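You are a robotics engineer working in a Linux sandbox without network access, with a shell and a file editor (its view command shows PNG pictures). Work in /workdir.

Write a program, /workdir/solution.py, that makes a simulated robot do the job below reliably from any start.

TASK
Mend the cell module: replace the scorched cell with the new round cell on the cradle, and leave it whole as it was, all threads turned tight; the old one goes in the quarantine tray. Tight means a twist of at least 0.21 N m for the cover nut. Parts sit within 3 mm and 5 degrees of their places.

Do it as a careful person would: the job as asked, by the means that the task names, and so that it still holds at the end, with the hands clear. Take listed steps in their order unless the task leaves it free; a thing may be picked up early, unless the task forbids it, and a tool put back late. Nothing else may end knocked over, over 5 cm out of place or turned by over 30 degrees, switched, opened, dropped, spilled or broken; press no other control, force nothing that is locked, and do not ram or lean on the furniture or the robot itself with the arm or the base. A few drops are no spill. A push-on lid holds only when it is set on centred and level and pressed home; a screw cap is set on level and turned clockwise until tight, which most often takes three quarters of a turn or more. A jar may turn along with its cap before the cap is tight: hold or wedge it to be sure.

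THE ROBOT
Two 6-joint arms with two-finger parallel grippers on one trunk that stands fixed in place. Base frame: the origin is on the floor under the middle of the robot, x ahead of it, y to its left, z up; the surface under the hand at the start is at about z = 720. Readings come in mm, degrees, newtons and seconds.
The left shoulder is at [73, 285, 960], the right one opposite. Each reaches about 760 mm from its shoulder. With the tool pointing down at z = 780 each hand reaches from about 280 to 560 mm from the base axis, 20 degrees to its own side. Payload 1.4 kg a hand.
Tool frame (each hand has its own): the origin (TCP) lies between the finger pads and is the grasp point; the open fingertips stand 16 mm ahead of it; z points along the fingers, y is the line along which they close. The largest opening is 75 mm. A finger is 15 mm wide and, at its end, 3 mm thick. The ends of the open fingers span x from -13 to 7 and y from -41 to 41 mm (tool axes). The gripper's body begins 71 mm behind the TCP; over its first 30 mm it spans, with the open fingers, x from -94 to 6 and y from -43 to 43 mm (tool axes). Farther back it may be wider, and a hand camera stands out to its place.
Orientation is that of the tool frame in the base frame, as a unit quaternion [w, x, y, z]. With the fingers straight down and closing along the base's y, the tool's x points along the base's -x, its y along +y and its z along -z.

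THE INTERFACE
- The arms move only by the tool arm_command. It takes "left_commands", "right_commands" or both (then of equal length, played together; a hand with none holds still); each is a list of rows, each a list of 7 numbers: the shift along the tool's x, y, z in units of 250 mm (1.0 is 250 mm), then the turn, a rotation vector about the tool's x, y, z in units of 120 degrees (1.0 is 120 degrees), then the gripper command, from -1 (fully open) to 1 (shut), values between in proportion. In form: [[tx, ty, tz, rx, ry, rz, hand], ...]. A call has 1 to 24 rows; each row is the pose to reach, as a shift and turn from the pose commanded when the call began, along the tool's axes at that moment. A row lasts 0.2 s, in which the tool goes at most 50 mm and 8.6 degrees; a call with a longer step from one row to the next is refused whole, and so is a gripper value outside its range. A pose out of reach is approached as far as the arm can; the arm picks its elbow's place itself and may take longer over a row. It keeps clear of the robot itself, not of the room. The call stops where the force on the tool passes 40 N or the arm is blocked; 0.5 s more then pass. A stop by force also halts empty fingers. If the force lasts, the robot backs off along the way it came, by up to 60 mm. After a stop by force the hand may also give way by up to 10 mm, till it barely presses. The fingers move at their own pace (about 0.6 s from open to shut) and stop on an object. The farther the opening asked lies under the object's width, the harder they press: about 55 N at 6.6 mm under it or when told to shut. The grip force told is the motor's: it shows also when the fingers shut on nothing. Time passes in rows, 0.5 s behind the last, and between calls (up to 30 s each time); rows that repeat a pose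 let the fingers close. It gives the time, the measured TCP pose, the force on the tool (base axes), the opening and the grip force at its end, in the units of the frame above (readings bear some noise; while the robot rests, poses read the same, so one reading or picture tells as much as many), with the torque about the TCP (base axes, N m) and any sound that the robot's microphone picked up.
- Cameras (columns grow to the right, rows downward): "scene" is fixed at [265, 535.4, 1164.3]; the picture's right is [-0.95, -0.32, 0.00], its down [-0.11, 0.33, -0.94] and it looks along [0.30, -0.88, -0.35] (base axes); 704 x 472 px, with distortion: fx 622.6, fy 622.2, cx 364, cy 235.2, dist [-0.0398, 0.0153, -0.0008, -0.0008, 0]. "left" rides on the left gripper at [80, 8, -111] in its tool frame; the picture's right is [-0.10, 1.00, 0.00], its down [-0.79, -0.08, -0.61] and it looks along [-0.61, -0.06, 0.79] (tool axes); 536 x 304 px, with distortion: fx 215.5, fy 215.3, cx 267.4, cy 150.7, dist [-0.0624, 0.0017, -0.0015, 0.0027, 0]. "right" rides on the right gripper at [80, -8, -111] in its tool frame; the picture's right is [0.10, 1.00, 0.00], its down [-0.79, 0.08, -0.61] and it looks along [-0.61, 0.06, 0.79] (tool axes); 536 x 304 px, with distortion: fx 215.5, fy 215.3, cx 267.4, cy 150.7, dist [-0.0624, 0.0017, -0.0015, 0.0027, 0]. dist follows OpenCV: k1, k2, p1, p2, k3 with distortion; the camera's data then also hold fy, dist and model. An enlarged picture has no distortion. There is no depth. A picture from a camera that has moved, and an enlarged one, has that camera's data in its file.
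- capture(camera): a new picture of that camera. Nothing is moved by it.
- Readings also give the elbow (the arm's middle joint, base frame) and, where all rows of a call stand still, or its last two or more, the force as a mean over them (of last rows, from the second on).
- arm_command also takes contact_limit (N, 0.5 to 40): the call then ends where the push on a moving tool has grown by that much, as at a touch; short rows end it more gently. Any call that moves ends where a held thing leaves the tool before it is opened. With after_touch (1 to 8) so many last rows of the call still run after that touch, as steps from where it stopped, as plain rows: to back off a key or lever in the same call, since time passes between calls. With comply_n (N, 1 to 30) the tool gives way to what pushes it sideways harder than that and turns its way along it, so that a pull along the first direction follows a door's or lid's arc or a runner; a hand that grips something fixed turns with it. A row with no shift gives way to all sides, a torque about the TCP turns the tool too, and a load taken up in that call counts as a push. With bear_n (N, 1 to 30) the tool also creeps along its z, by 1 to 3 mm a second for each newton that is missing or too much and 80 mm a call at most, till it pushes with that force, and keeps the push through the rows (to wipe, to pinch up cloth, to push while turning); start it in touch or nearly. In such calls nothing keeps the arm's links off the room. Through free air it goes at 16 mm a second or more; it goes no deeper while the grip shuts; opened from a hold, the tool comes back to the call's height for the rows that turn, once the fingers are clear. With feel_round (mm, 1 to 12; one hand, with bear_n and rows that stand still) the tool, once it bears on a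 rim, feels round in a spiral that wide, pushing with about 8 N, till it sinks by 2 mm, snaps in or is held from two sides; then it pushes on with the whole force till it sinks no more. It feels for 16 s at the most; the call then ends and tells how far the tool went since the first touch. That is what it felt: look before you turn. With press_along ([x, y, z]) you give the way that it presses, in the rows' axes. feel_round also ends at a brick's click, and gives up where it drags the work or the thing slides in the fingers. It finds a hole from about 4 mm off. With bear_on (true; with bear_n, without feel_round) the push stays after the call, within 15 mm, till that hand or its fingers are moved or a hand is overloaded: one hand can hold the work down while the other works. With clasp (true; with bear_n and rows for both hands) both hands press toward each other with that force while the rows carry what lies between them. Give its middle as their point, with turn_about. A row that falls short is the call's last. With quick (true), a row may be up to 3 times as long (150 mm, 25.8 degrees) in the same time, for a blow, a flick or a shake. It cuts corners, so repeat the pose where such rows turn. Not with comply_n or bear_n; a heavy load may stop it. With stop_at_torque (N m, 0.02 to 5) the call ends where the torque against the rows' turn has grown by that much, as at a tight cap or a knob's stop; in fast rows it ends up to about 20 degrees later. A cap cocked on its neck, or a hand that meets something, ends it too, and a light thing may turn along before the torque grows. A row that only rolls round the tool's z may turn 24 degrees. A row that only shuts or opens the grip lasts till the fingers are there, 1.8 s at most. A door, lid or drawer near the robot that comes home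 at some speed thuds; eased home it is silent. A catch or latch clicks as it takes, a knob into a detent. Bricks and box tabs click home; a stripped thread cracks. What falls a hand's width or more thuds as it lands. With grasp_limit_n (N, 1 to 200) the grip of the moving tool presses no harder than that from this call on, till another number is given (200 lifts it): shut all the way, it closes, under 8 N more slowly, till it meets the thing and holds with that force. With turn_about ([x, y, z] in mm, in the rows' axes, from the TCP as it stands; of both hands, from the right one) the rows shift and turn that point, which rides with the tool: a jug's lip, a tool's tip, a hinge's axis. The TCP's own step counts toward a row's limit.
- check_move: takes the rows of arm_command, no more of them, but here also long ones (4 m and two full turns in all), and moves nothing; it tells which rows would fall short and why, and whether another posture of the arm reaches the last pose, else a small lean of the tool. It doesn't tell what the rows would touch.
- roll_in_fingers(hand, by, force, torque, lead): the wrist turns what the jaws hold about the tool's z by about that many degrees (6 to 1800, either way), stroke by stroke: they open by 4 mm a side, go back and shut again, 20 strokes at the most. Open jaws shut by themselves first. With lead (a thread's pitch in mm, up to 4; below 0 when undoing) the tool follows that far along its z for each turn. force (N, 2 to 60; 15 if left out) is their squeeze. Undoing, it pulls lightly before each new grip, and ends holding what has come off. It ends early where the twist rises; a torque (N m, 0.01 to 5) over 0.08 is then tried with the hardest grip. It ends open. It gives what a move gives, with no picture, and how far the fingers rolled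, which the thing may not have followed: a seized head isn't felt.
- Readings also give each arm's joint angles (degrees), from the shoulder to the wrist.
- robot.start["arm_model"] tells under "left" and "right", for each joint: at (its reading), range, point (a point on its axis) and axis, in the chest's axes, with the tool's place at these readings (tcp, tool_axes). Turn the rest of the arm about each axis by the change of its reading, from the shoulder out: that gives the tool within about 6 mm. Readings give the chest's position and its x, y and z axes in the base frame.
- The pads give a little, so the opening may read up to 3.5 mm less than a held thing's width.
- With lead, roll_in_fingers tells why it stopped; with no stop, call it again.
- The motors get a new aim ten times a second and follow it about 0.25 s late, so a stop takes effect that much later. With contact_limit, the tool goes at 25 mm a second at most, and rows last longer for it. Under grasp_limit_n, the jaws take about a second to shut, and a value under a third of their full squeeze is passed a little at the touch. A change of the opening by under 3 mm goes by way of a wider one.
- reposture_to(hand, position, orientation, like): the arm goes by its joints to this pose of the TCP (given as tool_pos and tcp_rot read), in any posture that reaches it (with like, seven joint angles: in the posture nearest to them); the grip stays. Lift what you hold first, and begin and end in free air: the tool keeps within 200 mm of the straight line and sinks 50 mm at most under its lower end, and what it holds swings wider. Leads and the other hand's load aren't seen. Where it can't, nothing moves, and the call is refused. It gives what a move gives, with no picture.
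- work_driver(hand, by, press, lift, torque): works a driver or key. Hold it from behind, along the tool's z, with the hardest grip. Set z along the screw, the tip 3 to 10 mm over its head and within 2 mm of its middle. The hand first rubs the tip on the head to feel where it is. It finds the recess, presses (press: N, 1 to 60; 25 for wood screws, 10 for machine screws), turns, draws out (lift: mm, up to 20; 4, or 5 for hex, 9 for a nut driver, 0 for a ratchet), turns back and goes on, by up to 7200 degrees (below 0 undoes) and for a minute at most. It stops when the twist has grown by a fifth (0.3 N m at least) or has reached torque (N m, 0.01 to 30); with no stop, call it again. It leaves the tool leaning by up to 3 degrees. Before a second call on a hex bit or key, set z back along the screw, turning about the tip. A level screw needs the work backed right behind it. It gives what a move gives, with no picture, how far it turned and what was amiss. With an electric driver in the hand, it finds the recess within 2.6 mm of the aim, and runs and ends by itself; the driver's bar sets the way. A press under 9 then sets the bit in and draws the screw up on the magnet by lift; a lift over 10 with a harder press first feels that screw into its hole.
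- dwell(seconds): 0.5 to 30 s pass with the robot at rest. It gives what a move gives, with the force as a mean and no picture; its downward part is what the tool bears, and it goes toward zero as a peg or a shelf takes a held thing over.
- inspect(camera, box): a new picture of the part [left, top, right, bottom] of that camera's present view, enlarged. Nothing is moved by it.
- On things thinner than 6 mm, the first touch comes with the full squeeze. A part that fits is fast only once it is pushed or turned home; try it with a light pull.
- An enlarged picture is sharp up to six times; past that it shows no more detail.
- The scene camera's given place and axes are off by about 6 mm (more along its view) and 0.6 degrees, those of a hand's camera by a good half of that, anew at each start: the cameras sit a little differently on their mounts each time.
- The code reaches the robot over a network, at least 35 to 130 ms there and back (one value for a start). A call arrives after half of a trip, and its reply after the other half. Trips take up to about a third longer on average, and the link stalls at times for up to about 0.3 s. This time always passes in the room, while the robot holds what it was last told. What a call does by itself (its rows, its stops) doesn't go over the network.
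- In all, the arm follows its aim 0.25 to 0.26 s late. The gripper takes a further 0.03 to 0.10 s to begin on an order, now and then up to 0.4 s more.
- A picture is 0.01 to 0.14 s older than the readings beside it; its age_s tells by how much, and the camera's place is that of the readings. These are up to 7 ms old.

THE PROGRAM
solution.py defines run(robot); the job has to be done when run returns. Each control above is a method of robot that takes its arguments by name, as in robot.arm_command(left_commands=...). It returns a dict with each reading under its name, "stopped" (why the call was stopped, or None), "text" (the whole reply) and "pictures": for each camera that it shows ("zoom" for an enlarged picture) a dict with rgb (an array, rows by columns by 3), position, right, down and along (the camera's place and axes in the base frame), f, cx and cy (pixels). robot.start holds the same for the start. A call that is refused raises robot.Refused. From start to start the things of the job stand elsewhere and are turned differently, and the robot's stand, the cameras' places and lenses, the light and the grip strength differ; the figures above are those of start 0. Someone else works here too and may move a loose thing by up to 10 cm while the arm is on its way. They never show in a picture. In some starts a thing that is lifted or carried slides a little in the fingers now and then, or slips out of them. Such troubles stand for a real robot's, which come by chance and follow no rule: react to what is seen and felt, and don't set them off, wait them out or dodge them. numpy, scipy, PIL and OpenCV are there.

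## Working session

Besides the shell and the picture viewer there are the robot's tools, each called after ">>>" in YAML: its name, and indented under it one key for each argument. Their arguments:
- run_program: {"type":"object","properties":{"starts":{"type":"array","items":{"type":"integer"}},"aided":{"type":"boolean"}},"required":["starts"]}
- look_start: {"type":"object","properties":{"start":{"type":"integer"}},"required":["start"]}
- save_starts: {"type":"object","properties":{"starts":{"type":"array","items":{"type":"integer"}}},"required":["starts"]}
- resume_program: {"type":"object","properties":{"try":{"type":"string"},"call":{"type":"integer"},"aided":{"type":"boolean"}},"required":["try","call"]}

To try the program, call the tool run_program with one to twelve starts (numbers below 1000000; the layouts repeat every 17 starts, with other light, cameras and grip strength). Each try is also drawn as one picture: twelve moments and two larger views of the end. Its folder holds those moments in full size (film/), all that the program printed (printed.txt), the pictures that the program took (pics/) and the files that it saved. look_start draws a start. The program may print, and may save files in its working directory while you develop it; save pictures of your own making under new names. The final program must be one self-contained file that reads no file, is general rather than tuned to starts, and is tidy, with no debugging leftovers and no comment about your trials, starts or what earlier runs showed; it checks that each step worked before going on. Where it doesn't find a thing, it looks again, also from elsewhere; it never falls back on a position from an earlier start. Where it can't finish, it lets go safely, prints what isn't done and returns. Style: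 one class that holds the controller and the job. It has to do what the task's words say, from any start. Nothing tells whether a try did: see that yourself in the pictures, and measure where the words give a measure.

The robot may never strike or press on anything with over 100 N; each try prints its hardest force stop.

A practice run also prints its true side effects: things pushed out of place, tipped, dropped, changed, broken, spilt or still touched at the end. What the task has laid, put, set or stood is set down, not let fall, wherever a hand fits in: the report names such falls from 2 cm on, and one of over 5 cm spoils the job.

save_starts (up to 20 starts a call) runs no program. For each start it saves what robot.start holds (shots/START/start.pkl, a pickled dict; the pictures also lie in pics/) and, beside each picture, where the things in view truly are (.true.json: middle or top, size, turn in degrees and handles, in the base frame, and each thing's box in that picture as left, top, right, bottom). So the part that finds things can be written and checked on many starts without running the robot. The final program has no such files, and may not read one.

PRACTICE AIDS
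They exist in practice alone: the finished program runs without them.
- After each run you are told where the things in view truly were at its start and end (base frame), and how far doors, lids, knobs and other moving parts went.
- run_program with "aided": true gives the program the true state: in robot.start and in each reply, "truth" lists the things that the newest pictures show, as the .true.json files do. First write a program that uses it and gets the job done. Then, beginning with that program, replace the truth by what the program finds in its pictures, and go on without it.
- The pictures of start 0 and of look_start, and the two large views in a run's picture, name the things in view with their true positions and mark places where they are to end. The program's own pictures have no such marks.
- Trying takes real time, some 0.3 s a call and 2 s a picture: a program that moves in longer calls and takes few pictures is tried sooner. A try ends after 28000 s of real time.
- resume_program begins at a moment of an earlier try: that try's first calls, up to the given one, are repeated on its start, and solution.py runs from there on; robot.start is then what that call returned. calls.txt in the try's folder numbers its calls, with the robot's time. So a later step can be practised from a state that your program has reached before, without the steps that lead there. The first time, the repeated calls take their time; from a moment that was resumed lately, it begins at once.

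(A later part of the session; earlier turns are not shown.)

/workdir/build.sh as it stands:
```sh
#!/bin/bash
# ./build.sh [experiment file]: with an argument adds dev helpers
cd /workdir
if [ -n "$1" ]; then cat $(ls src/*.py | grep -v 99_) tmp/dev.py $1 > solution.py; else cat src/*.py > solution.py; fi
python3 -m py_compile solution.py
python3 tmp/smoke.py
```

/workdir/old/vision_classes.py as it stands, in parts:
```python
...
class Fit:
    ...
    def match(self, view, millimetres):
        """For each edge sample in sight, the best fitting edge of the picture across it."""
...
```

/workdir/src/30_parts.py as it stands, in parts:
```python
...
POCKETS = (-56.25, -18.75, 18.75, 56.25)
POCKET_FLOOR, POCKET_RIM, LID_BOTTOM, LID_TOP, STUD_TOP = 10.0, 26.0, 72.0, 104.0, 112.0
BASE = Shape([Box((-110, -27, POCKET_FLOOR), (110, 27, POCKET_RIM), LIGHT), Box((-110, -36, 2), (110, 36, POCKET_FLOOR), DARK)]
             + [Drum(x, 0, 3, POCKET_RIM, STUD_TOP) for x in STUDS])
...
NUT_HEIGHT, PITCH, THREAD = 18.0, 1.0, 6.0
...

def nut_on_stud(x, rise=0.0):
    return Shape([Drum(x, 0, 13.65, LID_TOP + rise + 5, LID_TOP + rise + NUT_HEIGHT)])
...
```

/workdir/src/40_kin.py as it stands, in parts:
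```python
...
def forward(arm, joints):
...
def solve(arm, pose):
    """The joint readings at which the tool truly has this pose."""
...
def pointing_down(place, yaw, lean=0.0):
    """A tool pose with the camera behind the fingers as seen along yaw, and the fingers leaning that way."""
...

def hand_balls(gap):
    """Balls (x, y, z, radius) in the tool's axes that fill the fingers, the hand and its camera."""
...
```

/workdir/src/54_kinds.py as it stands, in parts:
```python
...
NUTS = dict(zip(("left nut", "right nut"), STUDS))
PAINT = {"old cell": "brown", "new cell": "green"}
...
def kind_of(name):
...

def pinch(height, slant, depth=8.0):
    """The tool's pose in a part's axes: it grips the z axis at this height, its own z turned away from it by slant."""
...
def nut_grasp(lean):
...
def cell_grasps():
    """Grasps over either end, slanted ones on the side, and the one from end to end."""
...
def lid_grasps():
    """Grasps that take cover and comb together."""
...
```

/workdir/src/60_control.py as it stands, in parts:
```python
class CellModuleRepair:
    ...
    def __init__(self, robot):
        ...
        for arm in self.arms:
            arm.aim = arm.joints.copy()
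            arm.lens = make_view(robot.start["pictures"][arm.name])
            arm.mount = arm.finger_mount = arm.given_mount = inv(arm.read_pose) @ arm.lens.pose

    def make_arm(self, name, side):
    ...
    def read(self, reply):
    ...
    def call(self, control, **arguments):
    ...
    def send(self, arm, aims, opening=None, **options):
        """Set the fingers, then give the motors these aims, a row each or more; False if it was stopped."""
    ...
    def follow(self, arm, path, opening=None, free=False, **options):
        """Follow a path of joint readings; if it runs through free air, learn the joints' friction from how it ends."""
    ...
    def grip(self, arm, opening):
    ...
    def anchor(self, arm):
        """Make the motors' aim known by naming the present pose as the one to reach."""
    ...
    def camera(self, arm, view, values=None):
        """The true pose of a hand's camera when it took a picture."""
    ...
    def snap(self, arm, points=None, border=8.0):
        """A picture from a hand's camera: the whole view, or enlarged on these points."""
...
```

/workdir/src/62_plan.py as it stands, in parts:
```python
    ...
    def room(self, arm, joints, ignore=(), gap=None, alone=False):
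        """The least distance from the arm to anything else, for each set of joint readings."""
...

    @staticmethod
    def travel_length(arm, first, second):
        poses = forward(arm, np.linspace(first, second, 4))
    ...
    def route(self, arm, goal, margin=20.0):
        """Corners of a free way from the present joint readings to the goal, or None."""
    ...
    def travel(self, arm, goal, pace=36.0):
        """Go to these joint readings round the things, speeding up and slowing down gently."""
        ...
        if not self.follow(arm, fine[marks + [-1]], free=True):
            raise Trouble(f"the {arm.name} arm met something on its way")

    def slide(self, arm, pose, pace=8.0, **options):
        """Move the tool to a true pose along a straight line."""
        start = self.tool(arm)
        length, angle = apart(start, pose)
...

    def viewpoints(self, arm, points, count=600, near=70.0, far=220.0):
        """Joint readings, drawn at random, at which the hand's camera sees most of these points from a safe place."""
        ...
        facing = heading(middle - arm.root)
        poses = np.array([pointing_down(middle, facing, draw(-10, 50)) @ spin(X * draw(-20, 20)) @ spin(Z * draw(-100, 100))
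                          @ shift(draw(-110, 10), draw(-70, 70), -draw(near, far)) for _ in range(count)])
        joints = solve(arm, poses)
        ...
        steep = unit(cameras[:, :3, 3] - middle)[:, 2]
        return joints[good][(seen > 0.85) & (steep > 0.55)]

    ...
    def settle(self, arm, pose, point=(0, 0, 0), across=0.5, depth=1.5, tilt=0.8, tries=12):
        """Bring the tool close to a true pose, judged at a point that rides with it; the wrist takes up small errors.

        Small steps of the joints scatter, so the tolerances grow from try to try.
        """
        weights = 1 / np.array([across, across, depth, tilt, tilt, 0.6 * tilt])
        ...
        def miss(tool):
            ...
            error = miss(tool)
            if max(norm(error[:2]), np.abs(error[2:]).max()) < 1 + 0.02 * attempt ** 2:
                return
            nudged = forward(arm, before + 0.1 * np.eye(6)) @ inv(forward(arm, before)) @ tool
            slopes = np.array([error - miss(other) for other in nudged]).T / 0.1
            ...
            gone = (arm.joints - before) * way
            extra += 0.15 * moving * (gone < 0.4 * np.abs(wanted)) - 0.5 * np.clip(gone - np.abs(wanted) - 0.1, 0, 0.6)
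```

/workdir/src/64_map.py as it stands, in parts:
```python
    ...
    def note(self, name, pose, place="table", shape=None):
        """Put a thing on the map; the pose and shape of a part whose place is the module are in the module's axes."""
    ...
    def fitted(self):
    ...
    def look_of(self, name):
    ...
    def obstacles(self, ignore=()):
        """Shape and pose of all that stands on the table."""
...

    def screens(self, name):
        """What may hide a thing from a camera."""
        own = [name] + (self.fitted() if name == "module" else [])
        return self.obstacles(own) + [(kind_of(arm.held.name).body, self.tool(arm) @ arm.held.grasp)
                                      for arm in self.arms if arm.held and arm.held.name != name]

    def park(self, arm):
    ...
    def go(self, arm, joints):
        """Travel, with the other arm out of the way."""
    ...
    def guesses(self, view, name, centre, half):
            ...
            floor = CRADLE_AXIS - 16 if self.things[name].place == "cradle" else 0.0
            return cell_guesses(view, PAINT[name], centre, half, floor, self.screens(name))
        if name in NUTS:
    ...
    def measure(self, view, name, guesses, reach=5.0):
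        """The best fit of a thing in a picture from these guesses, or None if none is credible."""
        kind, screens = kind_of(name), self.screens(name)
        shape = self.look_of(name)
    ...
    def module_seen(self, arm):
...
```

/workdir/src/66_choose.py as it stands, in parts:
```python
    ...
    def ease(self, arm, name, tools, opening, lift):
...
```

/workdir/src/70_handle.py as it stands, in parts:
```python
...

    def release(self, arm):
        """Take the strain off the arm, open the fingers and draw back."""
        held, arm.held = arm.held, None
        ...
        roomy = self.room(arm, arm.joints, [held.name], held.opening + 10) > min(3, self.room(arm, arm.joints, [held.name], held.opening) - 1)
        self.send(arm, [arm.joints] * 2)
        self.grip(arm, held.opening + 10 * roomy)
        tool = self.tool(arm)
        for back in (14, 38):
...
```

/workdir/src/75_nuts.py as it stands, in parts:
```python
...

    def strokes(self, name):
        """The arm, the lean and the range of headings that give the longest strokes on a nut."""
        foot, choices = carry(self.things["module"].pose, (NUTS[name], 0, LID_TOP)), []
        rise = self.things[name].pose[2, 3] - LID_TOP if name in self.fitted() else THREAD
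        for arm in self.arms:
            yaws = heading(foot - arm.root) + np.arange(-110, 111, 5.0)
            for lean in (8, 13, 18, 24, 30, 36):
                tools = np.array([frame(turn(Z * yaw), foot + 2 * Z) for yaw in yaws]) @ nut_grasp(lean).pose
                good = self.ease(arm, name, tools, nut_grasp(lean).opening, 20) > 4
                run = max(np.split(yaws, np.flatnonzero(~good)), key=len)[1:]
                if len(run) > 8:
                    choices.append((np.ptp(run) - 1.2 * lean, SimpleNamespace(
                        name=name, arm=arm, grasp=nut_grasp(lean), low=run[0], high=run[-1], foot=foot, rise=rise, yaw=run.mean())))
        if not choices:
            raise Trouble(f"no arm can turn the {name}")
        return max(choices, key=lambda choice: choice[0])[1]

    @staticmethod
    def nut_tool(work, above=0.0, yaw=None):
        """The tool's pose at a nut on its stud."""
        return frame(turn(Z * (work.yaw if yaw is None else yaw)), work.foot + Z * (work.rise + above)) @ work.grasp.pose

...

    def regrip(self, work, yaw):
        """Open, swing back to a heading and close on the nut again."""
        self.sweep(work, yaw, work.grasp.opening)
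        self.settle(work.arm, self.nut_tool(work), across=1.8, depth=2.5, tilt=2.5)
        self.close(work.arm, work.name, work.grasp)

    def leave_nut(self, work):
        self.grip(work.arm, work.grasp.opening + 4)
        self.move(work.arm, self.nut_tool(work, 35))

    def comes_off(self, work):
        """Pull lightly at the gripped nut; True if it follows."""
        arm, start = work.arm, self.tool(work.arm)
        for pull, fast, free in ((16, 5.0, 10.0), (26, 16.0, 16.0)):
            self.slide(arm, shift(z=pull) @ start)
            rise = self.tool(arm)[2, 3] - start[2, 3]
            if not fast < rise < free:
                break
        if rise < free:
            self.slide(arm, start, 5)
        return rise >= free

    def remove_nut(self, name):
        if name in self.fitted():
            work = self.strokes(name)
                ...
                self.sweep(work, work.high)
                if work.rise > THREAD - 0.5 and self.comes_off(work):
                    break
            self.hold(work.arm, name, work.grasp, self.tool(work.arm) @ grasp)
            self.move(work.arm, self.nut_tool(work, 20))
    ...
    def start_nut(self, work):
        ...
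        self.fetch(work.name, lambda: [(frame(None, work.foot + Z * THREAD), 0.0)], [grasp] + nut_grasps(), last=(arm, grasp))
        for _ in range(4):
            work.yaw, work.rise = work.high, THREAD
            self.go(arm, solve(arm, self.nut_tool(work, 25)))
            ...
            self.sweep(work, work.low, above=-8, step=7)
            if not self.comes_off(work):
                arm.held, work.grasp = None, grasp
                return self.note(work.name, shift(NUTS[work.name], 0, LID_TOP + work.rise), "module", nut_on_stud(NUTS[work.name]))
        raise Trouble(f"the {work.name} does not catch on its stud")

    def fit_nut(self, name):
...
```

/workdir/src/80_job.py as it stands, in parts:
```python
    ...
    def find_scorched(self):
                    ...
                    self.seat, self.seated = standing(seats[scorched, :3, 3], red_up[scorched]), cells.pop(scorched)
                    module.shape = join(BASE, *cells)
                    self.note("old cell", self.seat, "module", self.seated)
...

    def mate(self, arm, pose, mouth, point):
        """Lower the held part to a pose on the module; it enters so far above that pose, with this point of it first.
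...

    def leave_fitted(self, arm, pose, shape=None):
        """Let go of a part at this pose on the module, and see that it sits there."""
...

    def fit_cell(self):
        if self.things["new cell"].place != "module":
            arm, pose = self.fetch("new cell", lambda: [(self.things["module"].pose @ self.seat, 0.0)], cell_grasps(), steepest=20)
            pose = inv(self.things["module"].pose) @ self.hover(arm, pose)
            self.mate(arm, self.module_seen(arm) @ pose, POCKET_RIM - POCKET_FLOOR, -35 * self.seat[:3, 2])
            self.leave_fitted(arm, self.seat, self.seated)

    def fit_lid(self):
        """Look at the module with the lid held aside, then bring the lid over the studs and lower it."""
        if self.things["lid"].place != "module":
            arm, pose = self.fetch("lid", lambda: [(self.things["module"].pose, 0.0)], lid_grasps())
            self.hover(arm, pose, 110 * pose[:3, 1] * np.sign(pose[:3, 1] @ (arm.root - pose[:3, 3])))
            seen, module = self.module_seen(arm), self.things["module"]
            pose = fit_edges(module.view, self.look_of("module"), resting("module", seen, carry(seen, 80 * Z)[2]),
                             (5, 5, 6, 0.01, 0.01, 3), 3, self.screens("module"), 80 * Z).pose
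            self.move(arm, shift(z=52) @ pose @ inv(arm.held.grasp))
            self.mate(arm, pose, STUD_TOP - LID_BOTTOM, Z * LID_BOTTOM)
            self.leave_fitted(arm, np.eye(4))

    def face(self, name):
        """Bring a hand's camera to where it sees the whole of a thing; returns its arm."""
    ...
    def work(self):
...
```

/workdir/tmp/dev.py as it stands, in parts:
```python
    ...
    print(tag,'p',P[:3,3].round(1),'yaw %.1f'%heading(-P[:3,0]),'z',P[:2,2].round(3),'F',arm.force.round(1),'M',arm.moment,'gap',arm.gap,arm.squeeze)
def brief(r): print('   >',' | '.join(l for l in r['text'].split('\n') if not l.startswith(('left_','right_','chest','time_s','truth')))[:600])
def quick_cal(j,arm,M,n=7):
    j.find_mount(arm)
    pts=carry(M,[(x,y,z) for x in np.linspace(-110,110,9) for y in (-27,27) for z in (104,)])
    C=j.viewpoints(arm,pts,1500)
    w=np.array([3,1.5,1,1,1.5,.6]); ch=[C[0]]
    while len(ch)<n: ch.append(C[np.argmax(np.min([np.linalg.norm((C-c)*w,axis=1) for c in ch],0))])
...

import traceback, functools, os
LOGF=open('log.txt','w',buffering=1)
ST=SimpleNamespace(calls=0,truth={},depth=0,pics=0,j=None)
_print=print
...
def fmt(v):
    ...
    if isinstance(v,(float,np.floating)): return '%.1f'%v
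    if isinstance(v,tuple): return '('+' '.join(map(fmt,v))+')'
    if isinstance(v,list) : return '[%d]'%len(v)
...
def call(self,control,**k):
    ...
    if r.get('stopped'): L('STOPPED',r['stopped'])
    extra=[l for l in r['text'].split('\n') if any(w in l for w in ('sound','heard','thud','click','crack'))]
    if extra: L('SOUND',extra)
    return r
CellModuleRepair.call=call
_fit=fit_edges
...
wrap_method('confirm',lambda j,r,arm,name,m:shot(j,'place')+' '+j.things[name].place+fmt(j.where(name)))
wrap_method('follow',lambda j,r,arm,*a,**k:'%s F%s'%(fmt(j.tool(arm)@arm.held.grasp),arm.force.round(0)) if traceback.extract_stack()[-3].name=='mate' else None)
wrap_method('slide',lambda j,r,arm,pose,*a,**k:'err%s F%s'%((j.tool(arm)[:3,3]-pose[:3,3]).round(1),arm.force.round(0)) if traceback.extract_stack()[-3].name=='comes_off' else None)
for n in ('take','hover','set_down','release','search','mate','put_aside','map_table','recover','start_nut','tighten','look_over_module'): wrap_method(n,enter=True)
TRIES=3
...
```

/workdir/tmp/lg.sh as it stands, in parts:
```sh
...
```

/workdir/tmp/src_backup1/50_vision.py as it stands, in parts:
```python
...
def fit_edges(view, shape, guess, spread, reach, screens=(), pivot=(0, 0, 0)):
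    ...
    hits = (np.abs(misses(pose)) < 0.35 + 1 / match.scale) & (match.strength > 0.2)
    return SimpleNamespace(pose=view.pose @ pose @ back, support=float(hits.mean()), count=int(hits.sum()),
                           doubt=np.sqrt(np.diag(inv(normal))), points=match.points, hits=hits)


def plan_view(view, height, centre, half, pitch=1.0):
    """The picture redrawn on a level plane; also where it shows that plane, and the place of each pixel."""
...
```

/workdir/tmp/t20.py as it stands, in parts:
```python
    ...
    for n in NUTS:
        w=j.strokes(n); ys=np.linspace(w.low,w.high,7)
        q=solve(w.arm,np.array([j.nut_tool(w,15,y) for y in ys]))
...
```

```bash
cd /workdir; cp -r src old/src_0700; python3 - <<'E'
import re
def sub(f,a,b,n=1):
    s=open(f).read(); assert s.count(a)>=1,(f,a); open(f,'w').write(s.replace(a,b) if n==0 else s.replace(a,b,n))
# parts
sub('src/30_parts.py','''def nut_on_stud(''','''def pocket_rim(x):
    return Shape([], [disc_mark((x, 0, POCKET_RIM), 16.75, DARK)])


def nut_on_stud(''')
# hand as a screen
sub('src/40_kin.py','''def hand_balls(gap):''','''def hand_shape(gap):
    """Boxes in the tool's axes that cover the hand as another camera sees it."""
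    steps = ((-8, 17, 4), (-18, 11, 6), (-27, 2, 8), (-38, -7, 12), (-60, -16, 19), (-98, -36, 28))
    fingers = [Box((back, low, -71), (6, low + thick, tip)) for back, tip, thick in steps for low in (gap / 2, -gap / 2 - thick)]
    return Shape(fingers + [Box((-96, -46, -105), (7, 46, -66)), Box((0, -20, -137), (103, 20, -103)), Drum(-44, 0, 36, -240, -100)])


def hand_balls(gap):''')
sub('src/50_vision.py','''def plan_view(''','''def sight_weight(ray, size):
    """How well a picture along this ray, or each of these, tells the place of a thing of this size: inverse covariance."""
    length = np.linalg.norm(ray, axis=-1)[..., None, None]
    along = unit(ray)[..., :, None] * unit(ray)[..., None, :]
    return (np.eye(3) - along) / (0.2 + length / 2000) ** 2 + along / (0.5 + 0.4 * length / size) ** 2


def plan_view(''')
sub('src/50_vision.py','''count=int(hits.sum()),
                           doubt=np.sqrt(np.diag(inv(normal))), points=match.points, hits=hits)''','''count=int(hits.sum()),
                           points=match.points, hits=hits)''')
# viewpoints
sub('src/62_plan.py','''    def viewpoints(self, arm, points, count=600, near=70.0, far=220.0):''','''    def viewpoints(self, arm, points, count=600, near=70.0, far=220.0, lowest=33.0):''')
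sub('src/62_plan.py','''        poses = np.array([pointing_down(middle, facing, draw(-10, 50)) @ spin(X * draw(-20, 20)) @ spin(Z * draw(-100, 100))
                          @ shift(draw(-110, 10), draw(-70, 70), -draw(near, far)) for _ in range(count)])''',
'''        poses = np.array([pointing_down(middle, facing + draw(-25, 25), draw(-10, 50)) @ spin(X * draw(-20, 20))
                          @ spin(Z * draw(-100, 100)) @ shift(-80, 0, 111)
                          @ shift(*(111 + draw(near, far)) * np.array([draw(0.1, 0.6), draw(-0.35, 0.35), -1])) @ shift(z=0)
                          for _ in range(count)])'''.replace(' @ shift(z=0)',''))
sub('src/62_plan.py','''        return joints[good][(seen > 0.85) & (steep > 0.55)]''','''        return joints[good][(seen > 0.85) & (steep > np.sin(np.radians(lowest)))]''')
# settle reports
sub('src/62_plan.py','''        Small steps of the joints scatter, so the tolerances grow from try to try.
''','''        Small steps of the joints scatter, so the tolerances grow from try to try. False if it did not get there.
''')
sub('src/62_plan.py','''< 1 + 0.02 * attempt ** 2:
                return
''','''< 1 + 0.02 * attempt ** 2:
                return True
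''')
sub('src/62_plan.py','''- 0.5 * np.clip(gone - np.abs(wanted) - 0.1, 0, 0.6)
''','''- 0.5 * np.clip(gone - np.abs(wanted) - 0.1, 0, 0.6)
        return np.abs(miss(self.tool(arm))).max() < 2
''')
sub('src/62_plan.py','''            raise Trouble(f"the {arm.name} arm met something on its way")
''','''            raise Trouble(f"the {arm.name} arm met something on its way")
        if np.abs(goal - arm.joints).max() > 1.8 and self.room(arm, arm.joints) > 10:
            self.anchor(arm)
            self.follow(arm, [goal])
''')
sub('src/60_control.py','''        aim = arm.joints.copy()
        try:
            self.call("reposture_to", hand=arm.name, position=pose[:3, 3].tolist(),
''','''        aim = arm.joints.copy()
        try:
            self.call("reposture_to", hand=arm.name, position=pose[:3, 3].tolist(), like=np.insert(aim, 2, 0).tolist(),
''')
# screens
sub('src/64_map.py','''    def screens(self, name):
        """What may hide a thing from a camera."""
        own = [name] + (self.fitted() if name == "module" else [])
        return self.obstacles(own) + [(kind_of(arm.held.name).body, self.tool(arm) @ arm.held.grasp)
                                      for arm in self.arms if arm.held and arm.held.name != name]
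''','''    def screens(self, name, hand):
        """What may hide a thing from the camera of this hand."""
        found = self.obstacles([name] + (self.fitted() if name == "module" else []))
        for arm in self.arms:
            if arm.held and arm.held.name != name:
                found.append((kind_of(arm.held.name).body, self.tool(arm) @ arm.held.grasp))
            if arm.held and arm.name != hand:
                found.append((hand_shape(arm.gap), self.tool(arm)))
        return found
''')
sub('src/64_map.py','floor, self.screens(name))','floor, self.screens(name, view.hand))')
sub('src/64_map.py','kind_of(name), self.screens(name)','kind_of(name), self.screens(name, view.hand)')
# kinds
sub('src/80_job.py','''                    module.shape = join(BASE, *cells)''','''                    module.shape = join(BASE, pocket_rim(POCKETS[scorched]), *cells)''')
s=open('src/80_job.py').read()
a=s.index('    def mate('); b=s.index('    def leave_fitted(')
s=s[:a]+'''    def ease_down(self, arm, pose, mouth):
        """Lower the held part through the mouth of its seat, stirring it where it binds; False if it does not go home."""
        grasp, point = arm.held.grasp, foot_of(arm.held.name, pose)
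        over, jams, stuck = mouth + 1, 0, False
        while over > (4.0 if arm.held.name == "lid" and jams < 3 else 6.0):
            shares = np.linspace(0, 1, 16 if stuck else 4)[1:]
            radii, phases = stuck * (1 + 0.6 * jams) * np.sin(np.pi * shares) ** 0.5, 11 * shares + 2.4 * jams
            heights = over + 4 * stuck - shares * (9 + stuck * (4 + 1.5 * jams))
            poses = [shift(radius * np.cos(phase), radius * np.sin(phase), height) @ pose
                     @ spin(Z * 0.45 * radius * np.sin(0.7 * phase)) for radius, phase, height in zip(radii, phases, heights)]
            if not self.follow(arm, solve(arm, np.array(poses) @ inv(grasp))):
                raise Trouble(f"the {arm.held.name} was stopped on its way in")
            before, over = over, carry(self.tool(arm) @ grasp, point)[2] - carry(pose, point)[2]
            stuck = before - over < 3.0
            jams += stuck
            if over > mouth - 2 or jams > 6:
                return False
        self.lower(arm, pose)
        return True

    def mate(self, arm, seat, mouth):
        """Put the held part into its seat on the module, which it enters so far above that."""
        for attempt in range(6):
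            pose = self.line_up(arm, seat, mouth, 0.4 * attempt * (attempt > 1))
            if self.ease_down(arm, pose, mouth):
                return
            self.move(arm, shift(z=mouth + 9) @ pose @ inv(arm.held.grasp), 3)
        raise Trouble(f"the {arm.held.name} does not go home")

'''+s[b:]
a=s.index('    def fit_cell('); b=s.index('    def face(')
s=s[:a]+'''    def fit_cell(self):
        if self.things["new cell"].place != "module":
            arm, pose = self.fetch("new cell", lambda: [(self.things["module"].pose @ self.seat, 0.0)], cell_grasps(), steepest=20)
            seat = inv(self.things["module"].pose) @ self.hover(arm, pose)
            self.module_seen(arm)
            self.mate(arm, seat, POCKET_RIM - POCKET_FLOOR)
            self.leave_fitted(arm, self.seat, self.seated)

    def fit_lid(self):
        """The lid hides the module from the hand's camera, so that looks first with the lid held aside."""
        if self.things["lid"].place != "module":
            arm, pose = self.fetch("lid", lambda: [(self.things["module"].pose, 0.0)], lid_grasps())
            self.hover(arm, pose, 110 * pose[:3, 1] * np.sign(pose[:3, 1] @ (arm.root - pose[:3, 3])) + 6 * Z)
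            self.module_seen(arm)
            self.mate(arm, np.eye(4), STUD_TOP - LID_BOTTOM)
            self.leave_fitted(arm, np.eye(4))

'''+s[b:]
open('src/80_job.py','w').write(s)
sub('src/54_kinds.py','''def pinch(''','''def foot_of(name, pose):
    """The middle of the lower end of a part that stands in this pose, in its own axes."""
    return Z * (LID_BOTTOM if name == "lid" else -35 * np.sign(pose[2, 2]) if name in PAINT else 0)


def pinch(''')
open('src/72_line.py','w').write('''
    # ------------------------------------------------------------ lining a held part up with the module

    def take_post(self, arm, known, size):
        """Bring the other arm's camera to where it adds most to what is known of the held part's place."""
        other, name, pose = self.other(arm), arm.held.name, self.tool(arm) @ arm.held.grasp
        look, screens = kind_of(name).look, self.screens(name, other.name)
        posts = self.viewpoints(other, carry(pose, corners(look)), 5000, 70, 380, 14)
        posts = posts[self.room(other, posts) > 40]
        eyes, best = (forward(other, posts) @ other.mount)[:, :3, 3], []
        weights = sight_weight(eyes - carry(pose, foot_of(name, pose)), size)
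        for index in np.argsort(level_doubt(known + weights))[:80]:
            points = carry(pose, edges(look, carry(inv(pose), eyes[index]))[::3, :3])
            share = unscreened(points, eyes[index], screens).mean()
            if share > 0.45:
                best.append((level_doubt(known + share ** 2 * weights[index]), index))
        for _, index in sorted(best)[:5]:
            if self.route(other, posts[index]) is not None:
                self.travel(other, posts[index])
                return True
        return False

    def compare(self, arm, viewer):
        """The held part's pose in the module's axes, and the ray to it, from one picture of both; or None."""
        name, module = arm.held.name, self.things["module"].pose
        kind, pose = kind_of(name), self.tool(arm) @ arm.held.grasp
        foot = carry(pose, foot_of(name, pose))
        around = foot + [(x, y, z) for x in (-45, 45) for y in (-45, 45) for z in (-30, 0)]
        view = self.snap(viewer, np.vstack([carry(pose, corners(kind.look)), carry(module, corners(BASE)) if name == "lid" else around]))
        offsets = np.vstack([np.zeros(3), 5 * np.eye(3), -5 * np.eye(3)])

        def best(name, shape, guess, spread, pivot):
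            screens = self.screens(name, viewer.name)
            return max((fit_edges(view, shape, shift(*offset) @ guess, spread, 3, screens, carry(inv(guess), pivot)) for offset in offsets),
                       key=lambda fit: fit.count * fit.support)

        base = best("module", self.look_of("module"), module, (4, 4, 4, 0.1, 0.1, 2), foot)
        part = best(name, kind.look, pose, (4, 4, 4, 0.5, 0.5, 1 if name == "lid" else 0.01), foot)
        if min(base.support, part.support) < 0.6 or min(base.count, part.count) < 25:
            return None
        return inv(base.pose) @ part.pose, foot - view.pose[:3, 3]

    def line_up(self, arm, seat, mouth, scatter=0.0):
        """Bring the held part just over the mouth of its seat, by pictures from several sides; returns the seat's true pose."""
        name, grasp, module = arm.held.name, arm.held.grasp, self.things["module"].pose
        foot, size = foot_of(name, seat), 120.0 if name == "lid" else 50.0 if name in PAINT else 27.0
        self.move(arm, shift(z=mouth + 10) @ module @ seat @ inv(grasp), 6)
        believed = self.tool(arm) @ grasp @ shift(*foot)
        known, pull, turns = np.diag([0.1, 0.1, 0.3]), np.zeros(3), []
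        for look in range(name == "lid", 4):
            if look and (level_doubt(known) < 0.5 or not self.take_post(arm, known, size)):
                break
            seen = self.compare(arm, self.other(arm) if look else arm)
            if seen is not None:
                measured, weight = module @ seen[0] @ shift(*foot), sight_weight(seen[1], size)
                known, pull = known + weight, pull + weight @ (measured - believed)[:3, 3]
                turns.append(angles(measured[:3, :3] @ believed[:3, :3].T))
        self.park(self.other(arm))
        rotation = turn(np.mean(turns, 0)) if name == "lid" and turns else np.eye(3)
        measured = frame(rotation @ believed[:3, :3], believed[:3, 3] + np.linalg.solve(known, pull))
        pose = shift(*scatter * unit(self.random.normal(size=3) * (1, 1, 0))) @ believed @ inv(measured) @ module @ seat
        self.move(arm, shift(z=mouth + 4) @ pose @ inv(grasp), 4)
        self.settle(arm, shift(z=mouth + 3) @ pose @ inv(grasp), carry(grasp, foot), across=0.5, depth=1.5, tilt=0.5 if name == "lid" else 0.9)
        return pose
''')
sub('src/50_vision.py','''def plan_view(''','''def level_doubt(weight):
    """How far off, in the level, a place with this inverse covariance may be."""
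    return np.sqrt(np.trace(inv(weight)[..., :2, :2], axis1=-2, axis2=-1))


def plan_view(''')
# nuts
s=open('src/75_nuts.py').read()
a=s.index('    def strokes('); b=s.index('    @staticmethod\n    def nut_tool')
s=s[:a]+'''    def strokes(self, name):
        """The arm, the lean and the range of headings that give the longest strokes on a nut with the elbow well bent."""
        foot, choices = carry(self.things["module"].pose, (NUTS[name], 0, LID_TOP)), []
        rise = self.things[name].pose[2, 3] - LID_TOP if name in self.fitted() else THREAD
        for arm in self.arms:
            yaws = heading(foot - arm.root) + np.arange(-110, 111, 5.0)
            for lean in (8, 13, 18, 24, 30, 36, 42):
                tools = np.array([frame(turn(Z * yaw), foot + 2 * Z) for yaw in yaws]) @ nut_grasp(lean).pose
                elbow = np.nan_to_num(solve(arm, shift(z=20) @ tools)[:, 2])
                good = (self.ease(arm, name, tools, nut_grasp(lean).opening, 20) > 4) & (elbow > 39)
                run = max(np.split(np.arange(len(yaws)), np.flatnonzero(~good)), key=len)[1:]
                if len(run) > 8:
                    bent = min(54, elbow[run].max() - 2)
                    choices.append((np.ptp(yaws[run]) - 1.2 * lean + 3 * bent, SimpleNamespace(
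                        name=name, arm=arm, grasp=nut_grasp(lean), foot=foot, rise=rise, low=yaws[run[0]], high=yaws[run[-1]],
                        yaw=yaws[run].mean(), easy=yaws[run][elbow[run] > bent][-1])))
        if not choices:
            raise Trouble(f"no arm can turn the {name}")
        return max(choices, key=lambda choice: choice[0])[1]

'''+s[b:]
a=s.index('    def regrip('); b=s.index('    def remove_nut(')
s=s[:a]+'''    def regrip(self, work, yaw):
        """Open, swing back to a heading and close on the nut again."""
        self.sweep(work, yaw, work.grasp.opening)
        if not self.settle(work.arm, self.nut_tool(work), across=1.8, depth=2.5, tilt=2.5, tries=4):
            self.leave_nut(work)
            self.anchor(work.arm)
            self.come_to_nut(work)
            self.settle(work.arm, self.nut_tool(work), across=1.8, depth=2.5, tilt=2.5, tries=4)
        self.close(work.arm, work.name, work.grasp)

    def leave_nut(self, work):
        self.let_go(work.arm, work.grasp.opening + 4)
        self.move(work.arm, self.nut_tool(work, 35))

    def comes_off(self, work):
        """Pull lightly at the gripped nut, with the elbow well bent; True if it follows."""
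        arm, start = work.arm, self.tool(work.arm)
        self.slide(arm, shift(z=15) @ start)
        if self.tool(arm)[2, 3] - start[2, 3] > 9.5:
            return True
        self.slide(arm, start, 5)
        return False

'''+s[b:]
a=s.index('        for _ in range(4):\n            work.yaw, work.rise = work.high'); b=s.index('            if not self.comes_off(work):\n                arm.held')
s=s[:a]+'''        for attempt in range(5):
            work.yaw, work.rise = work.easy, THREAD
            self.go(arm, solve(arm, self.nut_tool(work, 22)))
            self.check_hold(arm)
            self.find_stud(work)
            tool = inv(arm.held.grasp)
            work.grasp = grasp._replace(pose=spin(-Z * heading(-tool[:3, 0])) @ tool)
            seat = inv(self.things["module"].pose) @ self.nut_tool(work) @ arm.held.grasp
            work.foot = self.line_up(arm, seat, STUD_TOP - LID_TOP - THREAD, 0.4 * attempt * (attempt > 1))[:3, 3] - Z * THREAD
            for above in (0, -7):
                self.move(arm, self.nut_tool(work, above), 2)
            self.sweep(work, work.low, above=-8, step=7)
'''+s[b:]
s=s.replace('''                arm.held, work.grasp = None, grasp
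                return self.note(work.name, shift(NUTS[work.name], 0, LID_TOP + work.rise), "module", nut_on_stud(NUTS[work.name]))
''','''                arm.held, work.grasp = None, grasp
                self.note(work.name, shift(NUTS[work.name], 0, LID_TOP + work.rise), "module", nut_on_stud(NUTS[work.name]))
                return self.find_stud(work)
''')
s=s.replace('''                if work.rise > THREAD - 0.5 and self.comes_off(work):
                    break
''','''                if work.rise > THREAD - 0.5:
                    if self.comes_off(work):
                        break
                    self.find_stud(work)
''').replace("gripped nut, with the elbow well bent;","gripped nut;")
open('src/75_nuts.py','w').write(s)
sub('src/70_handle.py','''    def release(self, arm):
        """Take the strain off the arm, open the fingers and draw back."""''','''    def let_go(self, arm, opening):
        """Take the strain off the arm, then open the fingers."""
        self.send(arm, [arm.joints] * 2)
        self.grip(arm, opening)

    def release(self, arm):
        """Let go of the held part and draw back."""''')
sub('src/70_handle.py','''        self.send(arm, [arm.joints] * 2)
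        self.grip(arm, held.opening + 10 * roomy)
''','''        self.let_go(arm, held.opening + 10 * roomy)
''')
E
./build.sh; cd tmp; sed -i 's/ys=np.linspace(w.low,w.high,7)/ys=np.linspace(w.low,w.high,7); o+=" e%.0f"%(w.easy-w.low)/' t20.py; python3 t20.py
```

```text
smoke ok at reposture_to
 0 M(480 -216 y-123) e140 | r r498 lean 18 range 170 J3 44/65/44 e215 | r r369 lean 8 range 215 J3 100/97/100
 1 M(529 -126 y-72) e130 | r r513 lean 24 range 150 J3 42/71/42 e140 | r r505 lean 24 range 160 J3 43/75/43
 2 M(518 -346 y-101) e215 | r r478 lean 8 range 215 J3 57/52/57 e215 | r r461 lean 8 range 215 J3 66/62/66
 3 M(493 -118 y-108) e130 | r r536 lean 42 range 140 J3 45/93/45 e215 | r r415 lean 8 range 215 J3 85/82/85
 4 M(495 -180 y-110) e130 | r r512 lean 24 range 150 J3 43/72/43 e215 | r r404 lean 8 range 215 J3 88/86/89
 5 M(491 -26 y-94) e125 | l r496 lean 13 range 180 J3 44/55/44 e215 | r r461 lean 8 range 215 J3 66/62/66
 6 M(553 195 y-99) e115 | l r508 lean 18 range 150 J3 41/61/41 e135 | l r518 lean 30 range 150 J3 42/81/42
 7 M(551 154 y-128) e120 | l r553 lean 42 range 130 J3 42/87/42 e215 | l r486 lean 8 range 215 J3 52/47/53
 8 M(517 73 y-67) e215 | l r443 lean 8 range 215 J3 74/70/74 e100 | r r571 lean 42 range 110 J3 48/81/48
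 9 M(480 -45 y-86) e215 | l r484 lean 8 range 215 J3 54/48/54 e215 | r r456 lean 8 range 215 J3 68/64/68
10 M(520 -217 y-64) e215 | r r451 lean 8 range 215 J3 70/67/71 e135 | r r501 lean 18 range 170 J3 41/64/41
11 M(502 111 y-73) e215 | l r426 lean 8 range 215 J3 81/77/81 e125 | l r546 lean 42 range 130 J3 47/90/47
12 M(472 72 y-98) e215 | l r446 lean 8 range 215 J3 73/69/73 e215 | r r487 lean 8 range 215 J3 52/46/52
13 M(489 62 y-84) e215 | l r443 lean 8 range 215 J3 74/70/74 e140 | r r514 lean 30 range 150 J3 45/82/45
14 M(462 -28 y-94) e215 | l r471 lean 8 range 215 J3 61/57/61 e215 | r r434 lean 8 range 215 J3 78/74/78
15 M(504 50 y-70) e215 | l r442 lean 8 range 215 J3 74/71/74 e120 | r r543 lean 36 range 130 J3 42/81/42
16 M(457 121 y-48) e215 | l r351 lean 8 range 215 J3 105/102/105 e140 | l r523 lean 36 range 150 J3 41/89/41
```

```bash
cd /workdir; python3 - <<'E'
s=open('tmp/dev.py').read()
s=s.replace("traceback.extract_stack()[-3].name=='mate'","traceback.extract_stack()[-3].name=='ease_down'")
s=s.replace("'mate','put_aside'","'mate','line_up','put_aside'")
s=s.replace("""    extra=[l for l in r['text'].split('\\n') if any(w in l for w in ('sound','heard','thud','click','crack'))]
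    if extra: L('SOUND',extra)
""","""    for l in r['text'].split('\\n'):
        if l and not l.startswith(('left_','right_','chest','time_s','truth')):
            key=re.sub(r'[-0-9.]+','#',l)[:70]; n=ST.texts[key]=ST.texts.get(key,0)+1
            if n<3 or any(w in l for w in ('sound','heard','thud','click','crack','commanded','short')): L('TEXT',l[:300])
""").replace("import traceback, functools, os","import traceback, functools, os, re").replace("pics=0,j=None","pics=0,j=None,texts={}")
s=s.replace("TRIES=3","""def _cmp(j,r,arm,viewer):
    v=ST.view; n=len(v.fits)//2; best=lambda fs:max(fs,key=lambda f:f.count*f.support); a,b=best(v.fits[:n]),best(v.fits[n:]); del v.fits
    name=arm.held.name; P=j.tool(arm)@arm.held.grasp; M=j.things['module'].pose; ft=foot_of(name,P)
    draw(v,[a,b],'v%03d_cmp.jpg'%ST.calls); keep(v,'%d cmp'%ST.calls,name=name,part=P,module=M,tool=j.tool(arm),gap=arm.gap,worker=arm.name,base=a.pose,held=b.pose)
    ray=carry(inv(M),v.pose[:3,3])-carry(inv(M)@P,ft); S=inv(a.pose)@b.pose; B=inv(M)@P
    return 'eye%s base[%.2f %d] part[%.2f %d] seen%s believed%s rot%s'%(ray.round(0),a.support,a.count,b.support,b.count,carry(S,ft).round(1),carry(B,ft).round(1),angles(S[:3,:3]@B[:3,:3].T).round(1))
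def _quiet(f):
    return lambda j,r,*a,**k:f(j,r,*a,**k)
wrap_method('compare',_cmp); wrap_method('ease_down'); wrap_method('anchor')
TRIES=3""")
s=s.replace("    if isinstance(v,tuple): return '('+' '.join(map(fmt,v))+')'","    if isinstance(v,tuple): return '('+' '.join(fmt(x) for x in v if not(isinstance(x,np.ndarray) and x.ndim==1))+')'")
open('tmp/dev.py','w').write(s)
E
cat > tmp/e.py <<'E'
def run(robot):
    j=load_state(robot,'/workdir/runs/036_start14/s6.pkl'); m=j.things['module']; m.shape=join(m.shape,pocket_rim(POCKETS[1]))
    save_state(j,'in.pkl'); stages(robot,'in.pkl',8)
E
./build.sh tmp/e.py 2>&1 | tail -3
```

```text
smoke ok at arm_command
```

>>> resume_program:
  try: "036_start14"
  call: 234
  aided: true

```text
start 14: the program ran to its end; ended at 922 s after 201 calls; force stops 0; side effects: none; picture: runs/039_start14/film.png
truly, at the start (base frame, mm): module base middle [462.0, -28.0, 776.0], turned -94.0 degrees; round cell middle [466.0, 28.0, 765.0], turned -94.0 degrees; round cell middle [460.0, -46.0, 765.0], turned -94.0 degrees; round cell middle [457.0, -84.0, 765.0], turned -94.0 degrees; round cell middle [672.0, 64.0, 741.0], turned 48.0 degrees; cell comb middle [462.0, -28.0, 798.0], turned -94.0 degrees; module cover middle [462.0, -28.0, 814.0], turned -94.0 degrees; cover nut middle [469.0, 66.0, 833.0], turned -94.0 degrees; cover nut middle [455.0, -121.0, 833.0], turned -94.0 degrees; scorched cell middle [463.0, -9.0, 765.0], turned -94.0 degrees; bin top [356.0, 238.0, 724.0], turned -60.0 degrees; quarantine tray middle [356.0, 238.0, 737.0], turned -60.0 degrees; leaflet middle [564.0, 331.0, 853.0], turned -45.0 degrees
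truly, at the end (base frame, mm): module base middle [455.0, -26.0, 776.0], turned -92.0 degrees; round cell middle [457.0, 30.0, 765.0], turned -93.0 degrees; round cell middle [455.0, -44.0, 765.0], turned -93.0 degrees; round cell middle [453.0, -82.0, 765.0], turned -92.0 degrees; round cell middle [457.0, -7.0, 765.0], turned -33.0 degrees; cell comb middle [455.0, -26.0, 798.0], turned -92.0 degrees; module cover middle [456.0, -26.0, 814.0], turned -92.0 degrees; cover nut middle [459.0, 68.0, 834.0], turned 166.0 degrees; cover nut middle [506.0, -220.0, 729.0], turned -12.0 degrees; scorched cell middle [356.0, 240.0, 759.0], turned -160.0 degrees; bin top [356.0, 238.0, 724.0], turned -60.0 degrees; quarantine tray middle [356.0, 238.0, 737.0], turned -60.0 degrees; cradle middle [672.0, 64.0, 726.0], turned -42.0 degrees; leaflet middle [564.0, 331.0, 853.0], turned -45.0 degrees
done to 9 call 435 t 921.7
```

```bash
cd /workdir; W=210 tmp/lg.sh 039_start14 234 440 "close\|sweep\|examine\|check_hold\|hover\|lower\|release\|take\|plan" | head -80
```

```text
234 535s ===== 6 fitting the new cell
235 537s TEXT left joints allow a turn about the tool's z of: [140 -100]
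236 542s TEXT left joints allow a turn about the tool's z of: [90 -140]
237 542s TEXT 2.91 times; it has an f cx and cy of its own
243 549s settle L = True err[1.2 1.8 1.1] [-0.1 0.3 0.2] (5)
248 555s settle L = True err[-0.8 1.6 -0.9] [0.1 0.5 0.1] (4)
253 561s TEXT 2.88 times; it has an f cx and cy of its own
257 573s set_down> L <400 600 755 h-30 >
258 575s settle L = True err[-2. 1.3 -0.3] [0.5 0.7 0.2] (0)
271 595s settle L = True err[-0.6 -0.9 -1.9] [-0.3 0. -0. ]
274 599s settle L = True err[1.1 0.7 0.3] [0. -0.1 0.2] (2)
283 614s mate> L <-18.7 -0 45 h100 > 16
283 614s line_up> L <-18.7 -0 45 h100 > 16 0
285 617s compare L L = (<-18.6 0.6 72.4 h99.6 z(0.00 -0.01)>) eye[78. -25. 175.] base[0.94 300] part[0.96 118] seen[-18.6 0.4 37.4] believed[-20.5 1.2 37.1] rot[-0.3 -0.3 -0.4]
286 624s TEXT right joints allow a turn about the tool's z of: [30 -210]
287 624s compare L R = (<-19.6 -0.2 71.9 h99.9 z(-0.01 0.00)>) eye[28. -275. 209.] base[0.90 329] part[1.00 121] seen[-20. -0.1 36.9] believed[-20.3 0.6 36.3] rot[0.3 0.5 -0.1]
288 629s TEXT right joints allow a turn about the tool's z of: [160 -80]
289 630s settle L = True err[-0.4 -0.2 0.6] [0.2 0. -0.2] (0)
289 630s line_up = <453.7 -13.8 766.2 h4.9 > (6)
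290 632s follow L = True <453.3 -13 775.2 h4.8 > F[0. -1. 2.]
291 633s follow L = True <453.7 -14.1 767.7 h4.8 z(0.01 -0.00)> F[-1. -1. 3.]
294 636s ease_down L 16 = True (5)
300 643s measure ns new cell [5] = fit(0.99 116 <453.2 -13.5 764 h-94.9 z(-0.01 -0.00)>) (0)
300 643s confirm L new cell [0.99 116] module<453.2 -14 765 h-94.9 >
300 643s ===== 7 putting the lid back
305 656s settle R = True err[-0. 0.9 -3. ] [-0.1 0. 0.1] (0)
311 663s settle R = True err[0.5 0.6 -0.8] [-0. 0.2 0.1] (5)
319 673s mate> R <0 0 0 h0 > 40
319 673s line_up> R <0 0 0 h0 > 40 0
323 686s compare R L = (<0.5 0.1 49.4 h-0.7 >) eye[-283. -45. 254.] base[0.79 157] part[0.91 229] seen[0.2 0.1 121.4] believed[-1.2 0.2 124.4] rot[-0.4 -0.6 -0.6]
326 694s compare R L = (<-2.5 2.6 51.4 h-1.1 z(-0.01 -0.01)>) eye[-4. -318. 121.] base[0.90 572] part[0.93 205] seen[-3.2 1.9 123.4] believed[-1.3 1.2 124.5] rot[0.2 -0.9 -0.9]
329 703s compare R L = (<-0.4 2.1 49.7 h-0.6 z(0.00 -0.01)>) eye[-325. -21. 169.] base[0.79 215] part[0.92 234] seen[-0.4 1.5 121.7] believed[-1.3 1.9 124.4] rot[0.1 -0.3 -0.5]
339 719s settle R = True err[0.9 0.3 0.6] [-0.5 -0.7 -0. ] (8)
339 719s line_up = <451.1 -28.9 720.2 h-94.2 z(-0.00 -0.01)> (20)
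340 721s follow R = True <453.5 -28.1 755.1 h-94.3 z(-0.01 -0.01)> F[1. 1. 0.]
341 722s follow R = True <452.8 -27.6 750.7 h-94.2 z(-0.01 -0.01)> F[1. -0. -0.]
342 724s follow R = True <453.2 -27.7 750.3 h-94.3 z(-0.01 -0.01)> F[3. 2. 3.]
343 727s follow R = True <454.4 -27.5 749.9 h-94.3 z(-0.01 -0.01)> F[7. 5. 4.]
344 731s follow R = True <455.5 -27.7 749.8 h-94.4 z(-0.02 -0.01)> F[-2. -1. 2.]
345 735s follow R = True <453.9 -26.7 738.1 h-94.3 z(-0.01 -0.01)> F[-9. -5. -4.]
346 736s follow R = True <453.8 -27.3 732.1 h-94 z(-0.01 -0.01)> F[1. 0. 1.]
347 738s follow R = True <453.7 -27.3 726.3 h-94 z(-0.01 -0.01)> F[1. 0. -0.]
348 739s follow R = True <453.6 -27 720.7 h-94 z(-0.01 -0.01)> F[6. 3. 2.]
351 743s ease_down R 40 = True (12)
357 749s measure ns lid [5] = fit(0.92 224 <452.9 -29 720.7 h-94.2 z(0.00 -0.01)>) (0)
357 749s confirm R lid [0.92 224] module<453.1 -29.5 720 h-94.1 >
357 749s ===== 8 putting the left nut back
357 749s strokes left nut = w(L 8 -136..79 r6.00) (0)
357 749s start_nut> w(L 8 -136..79 r6.00)
363 763s settle L = True err[1.4 0.1 0.7] [-0.1 -0.3 0.2]
364 765s settle L = True err[-0.9 1.2 0.4] [0.1 0.1 0. ] (0)
373 777s line_up> L <-93.8 -0.5 107.6 h-145.9 > 2 0
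375 779s compare L L = (<-95.1 -2.3 120.9 h-146.4 z(0.00 0.01)>) eye[96. -18. 124.] base[0.98 96] part[1.00 45] seen[-95.1 -2.3 120.9] believed[-93.8 -3. 119.1] rot[-0.2 -0.1 -0.3]
377 785s compare L R eye[69. -258. 125.] base[0.88 262] part[0.95 20] seen[-95.7 -1.9 120.1] believed[-93.5 -2.8 118.9] rot[0.2 0. 0.6]
379 789s compare L R eye[71. -271. 128.] base[0.88 311] part[0.92 22] seen[-94.8 -6.9 122.2] believed[-93.8 -2.8 118.6] rot[0.2 0.2 0.9]
381 793s compare L R eye[25. -291. 151.] base[0.92 308] part[1.00 18] seen[-95.7 -4.8 121. ] believed[-94. -2.8 118.3] rot[0.2 0.1 0.5]
390 807s settle L = True err[0.6 0.6 -3. ] [0.1 0.1 -0. ] (7)
390 807s line_up = <458.7 63 826.6 h119.6 > (17)
395 820s MOVED module base [459. -28. 776. -94. 0.] -> [455. -27. 777. -92. 1.]
395 820s slide L = True err[-4.3 2.5 -12.4] F[-7. 4. -11.]
396 821s slide L 5 = True err[-4.2 0.5 0.8] F[-1. 1. 4.]
396 821s comes_off w(L 7 -136..79 r5.40) = False (2)
400 828s settle L = True err[-0.2 -1.2 -0.2] [-0.3 -0.2 -0.1] (2)
403 838s settle L = True err[-1.1 0.7 -1.5] [0. 0.5 0.1] (0)
407 849s settle L = True err[0.4 -0.5 0. ] [0. 0.1 -0.1]
411 860s settle L = True err[0.7 -1.3 1.1] [-0.1 0.1 -0.2]
415 870s settle L = True err[-0.8 -0.2 -2. ] [-0.1 0.3 -0.1]
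418 880s settle L = True err[-1.7 -0. -0.9] [0. 0.5 -0.2] (0)
423 892s settle L = True err[-0.7 -0.6 -0.3] [0.1 0.3 -0.2] (2)
426 902s settle L = True err[-1.5 0.4 -0.6] [0.1 0.6 -0.1] (0)
430 912s settle L = True err[-0.6 0.1 -0.8] [0.1 0.2 -0. ]
435 922s PRINT done to 9 call 435 t 921.7
```

```bash
cd /workdir/runs/039_start14; python3 ../../tmp/mont.py ../../tmp/m.png 3 v*cmp.jpg; ls v*cmp.jpg | wc -l
```

```text
9
```

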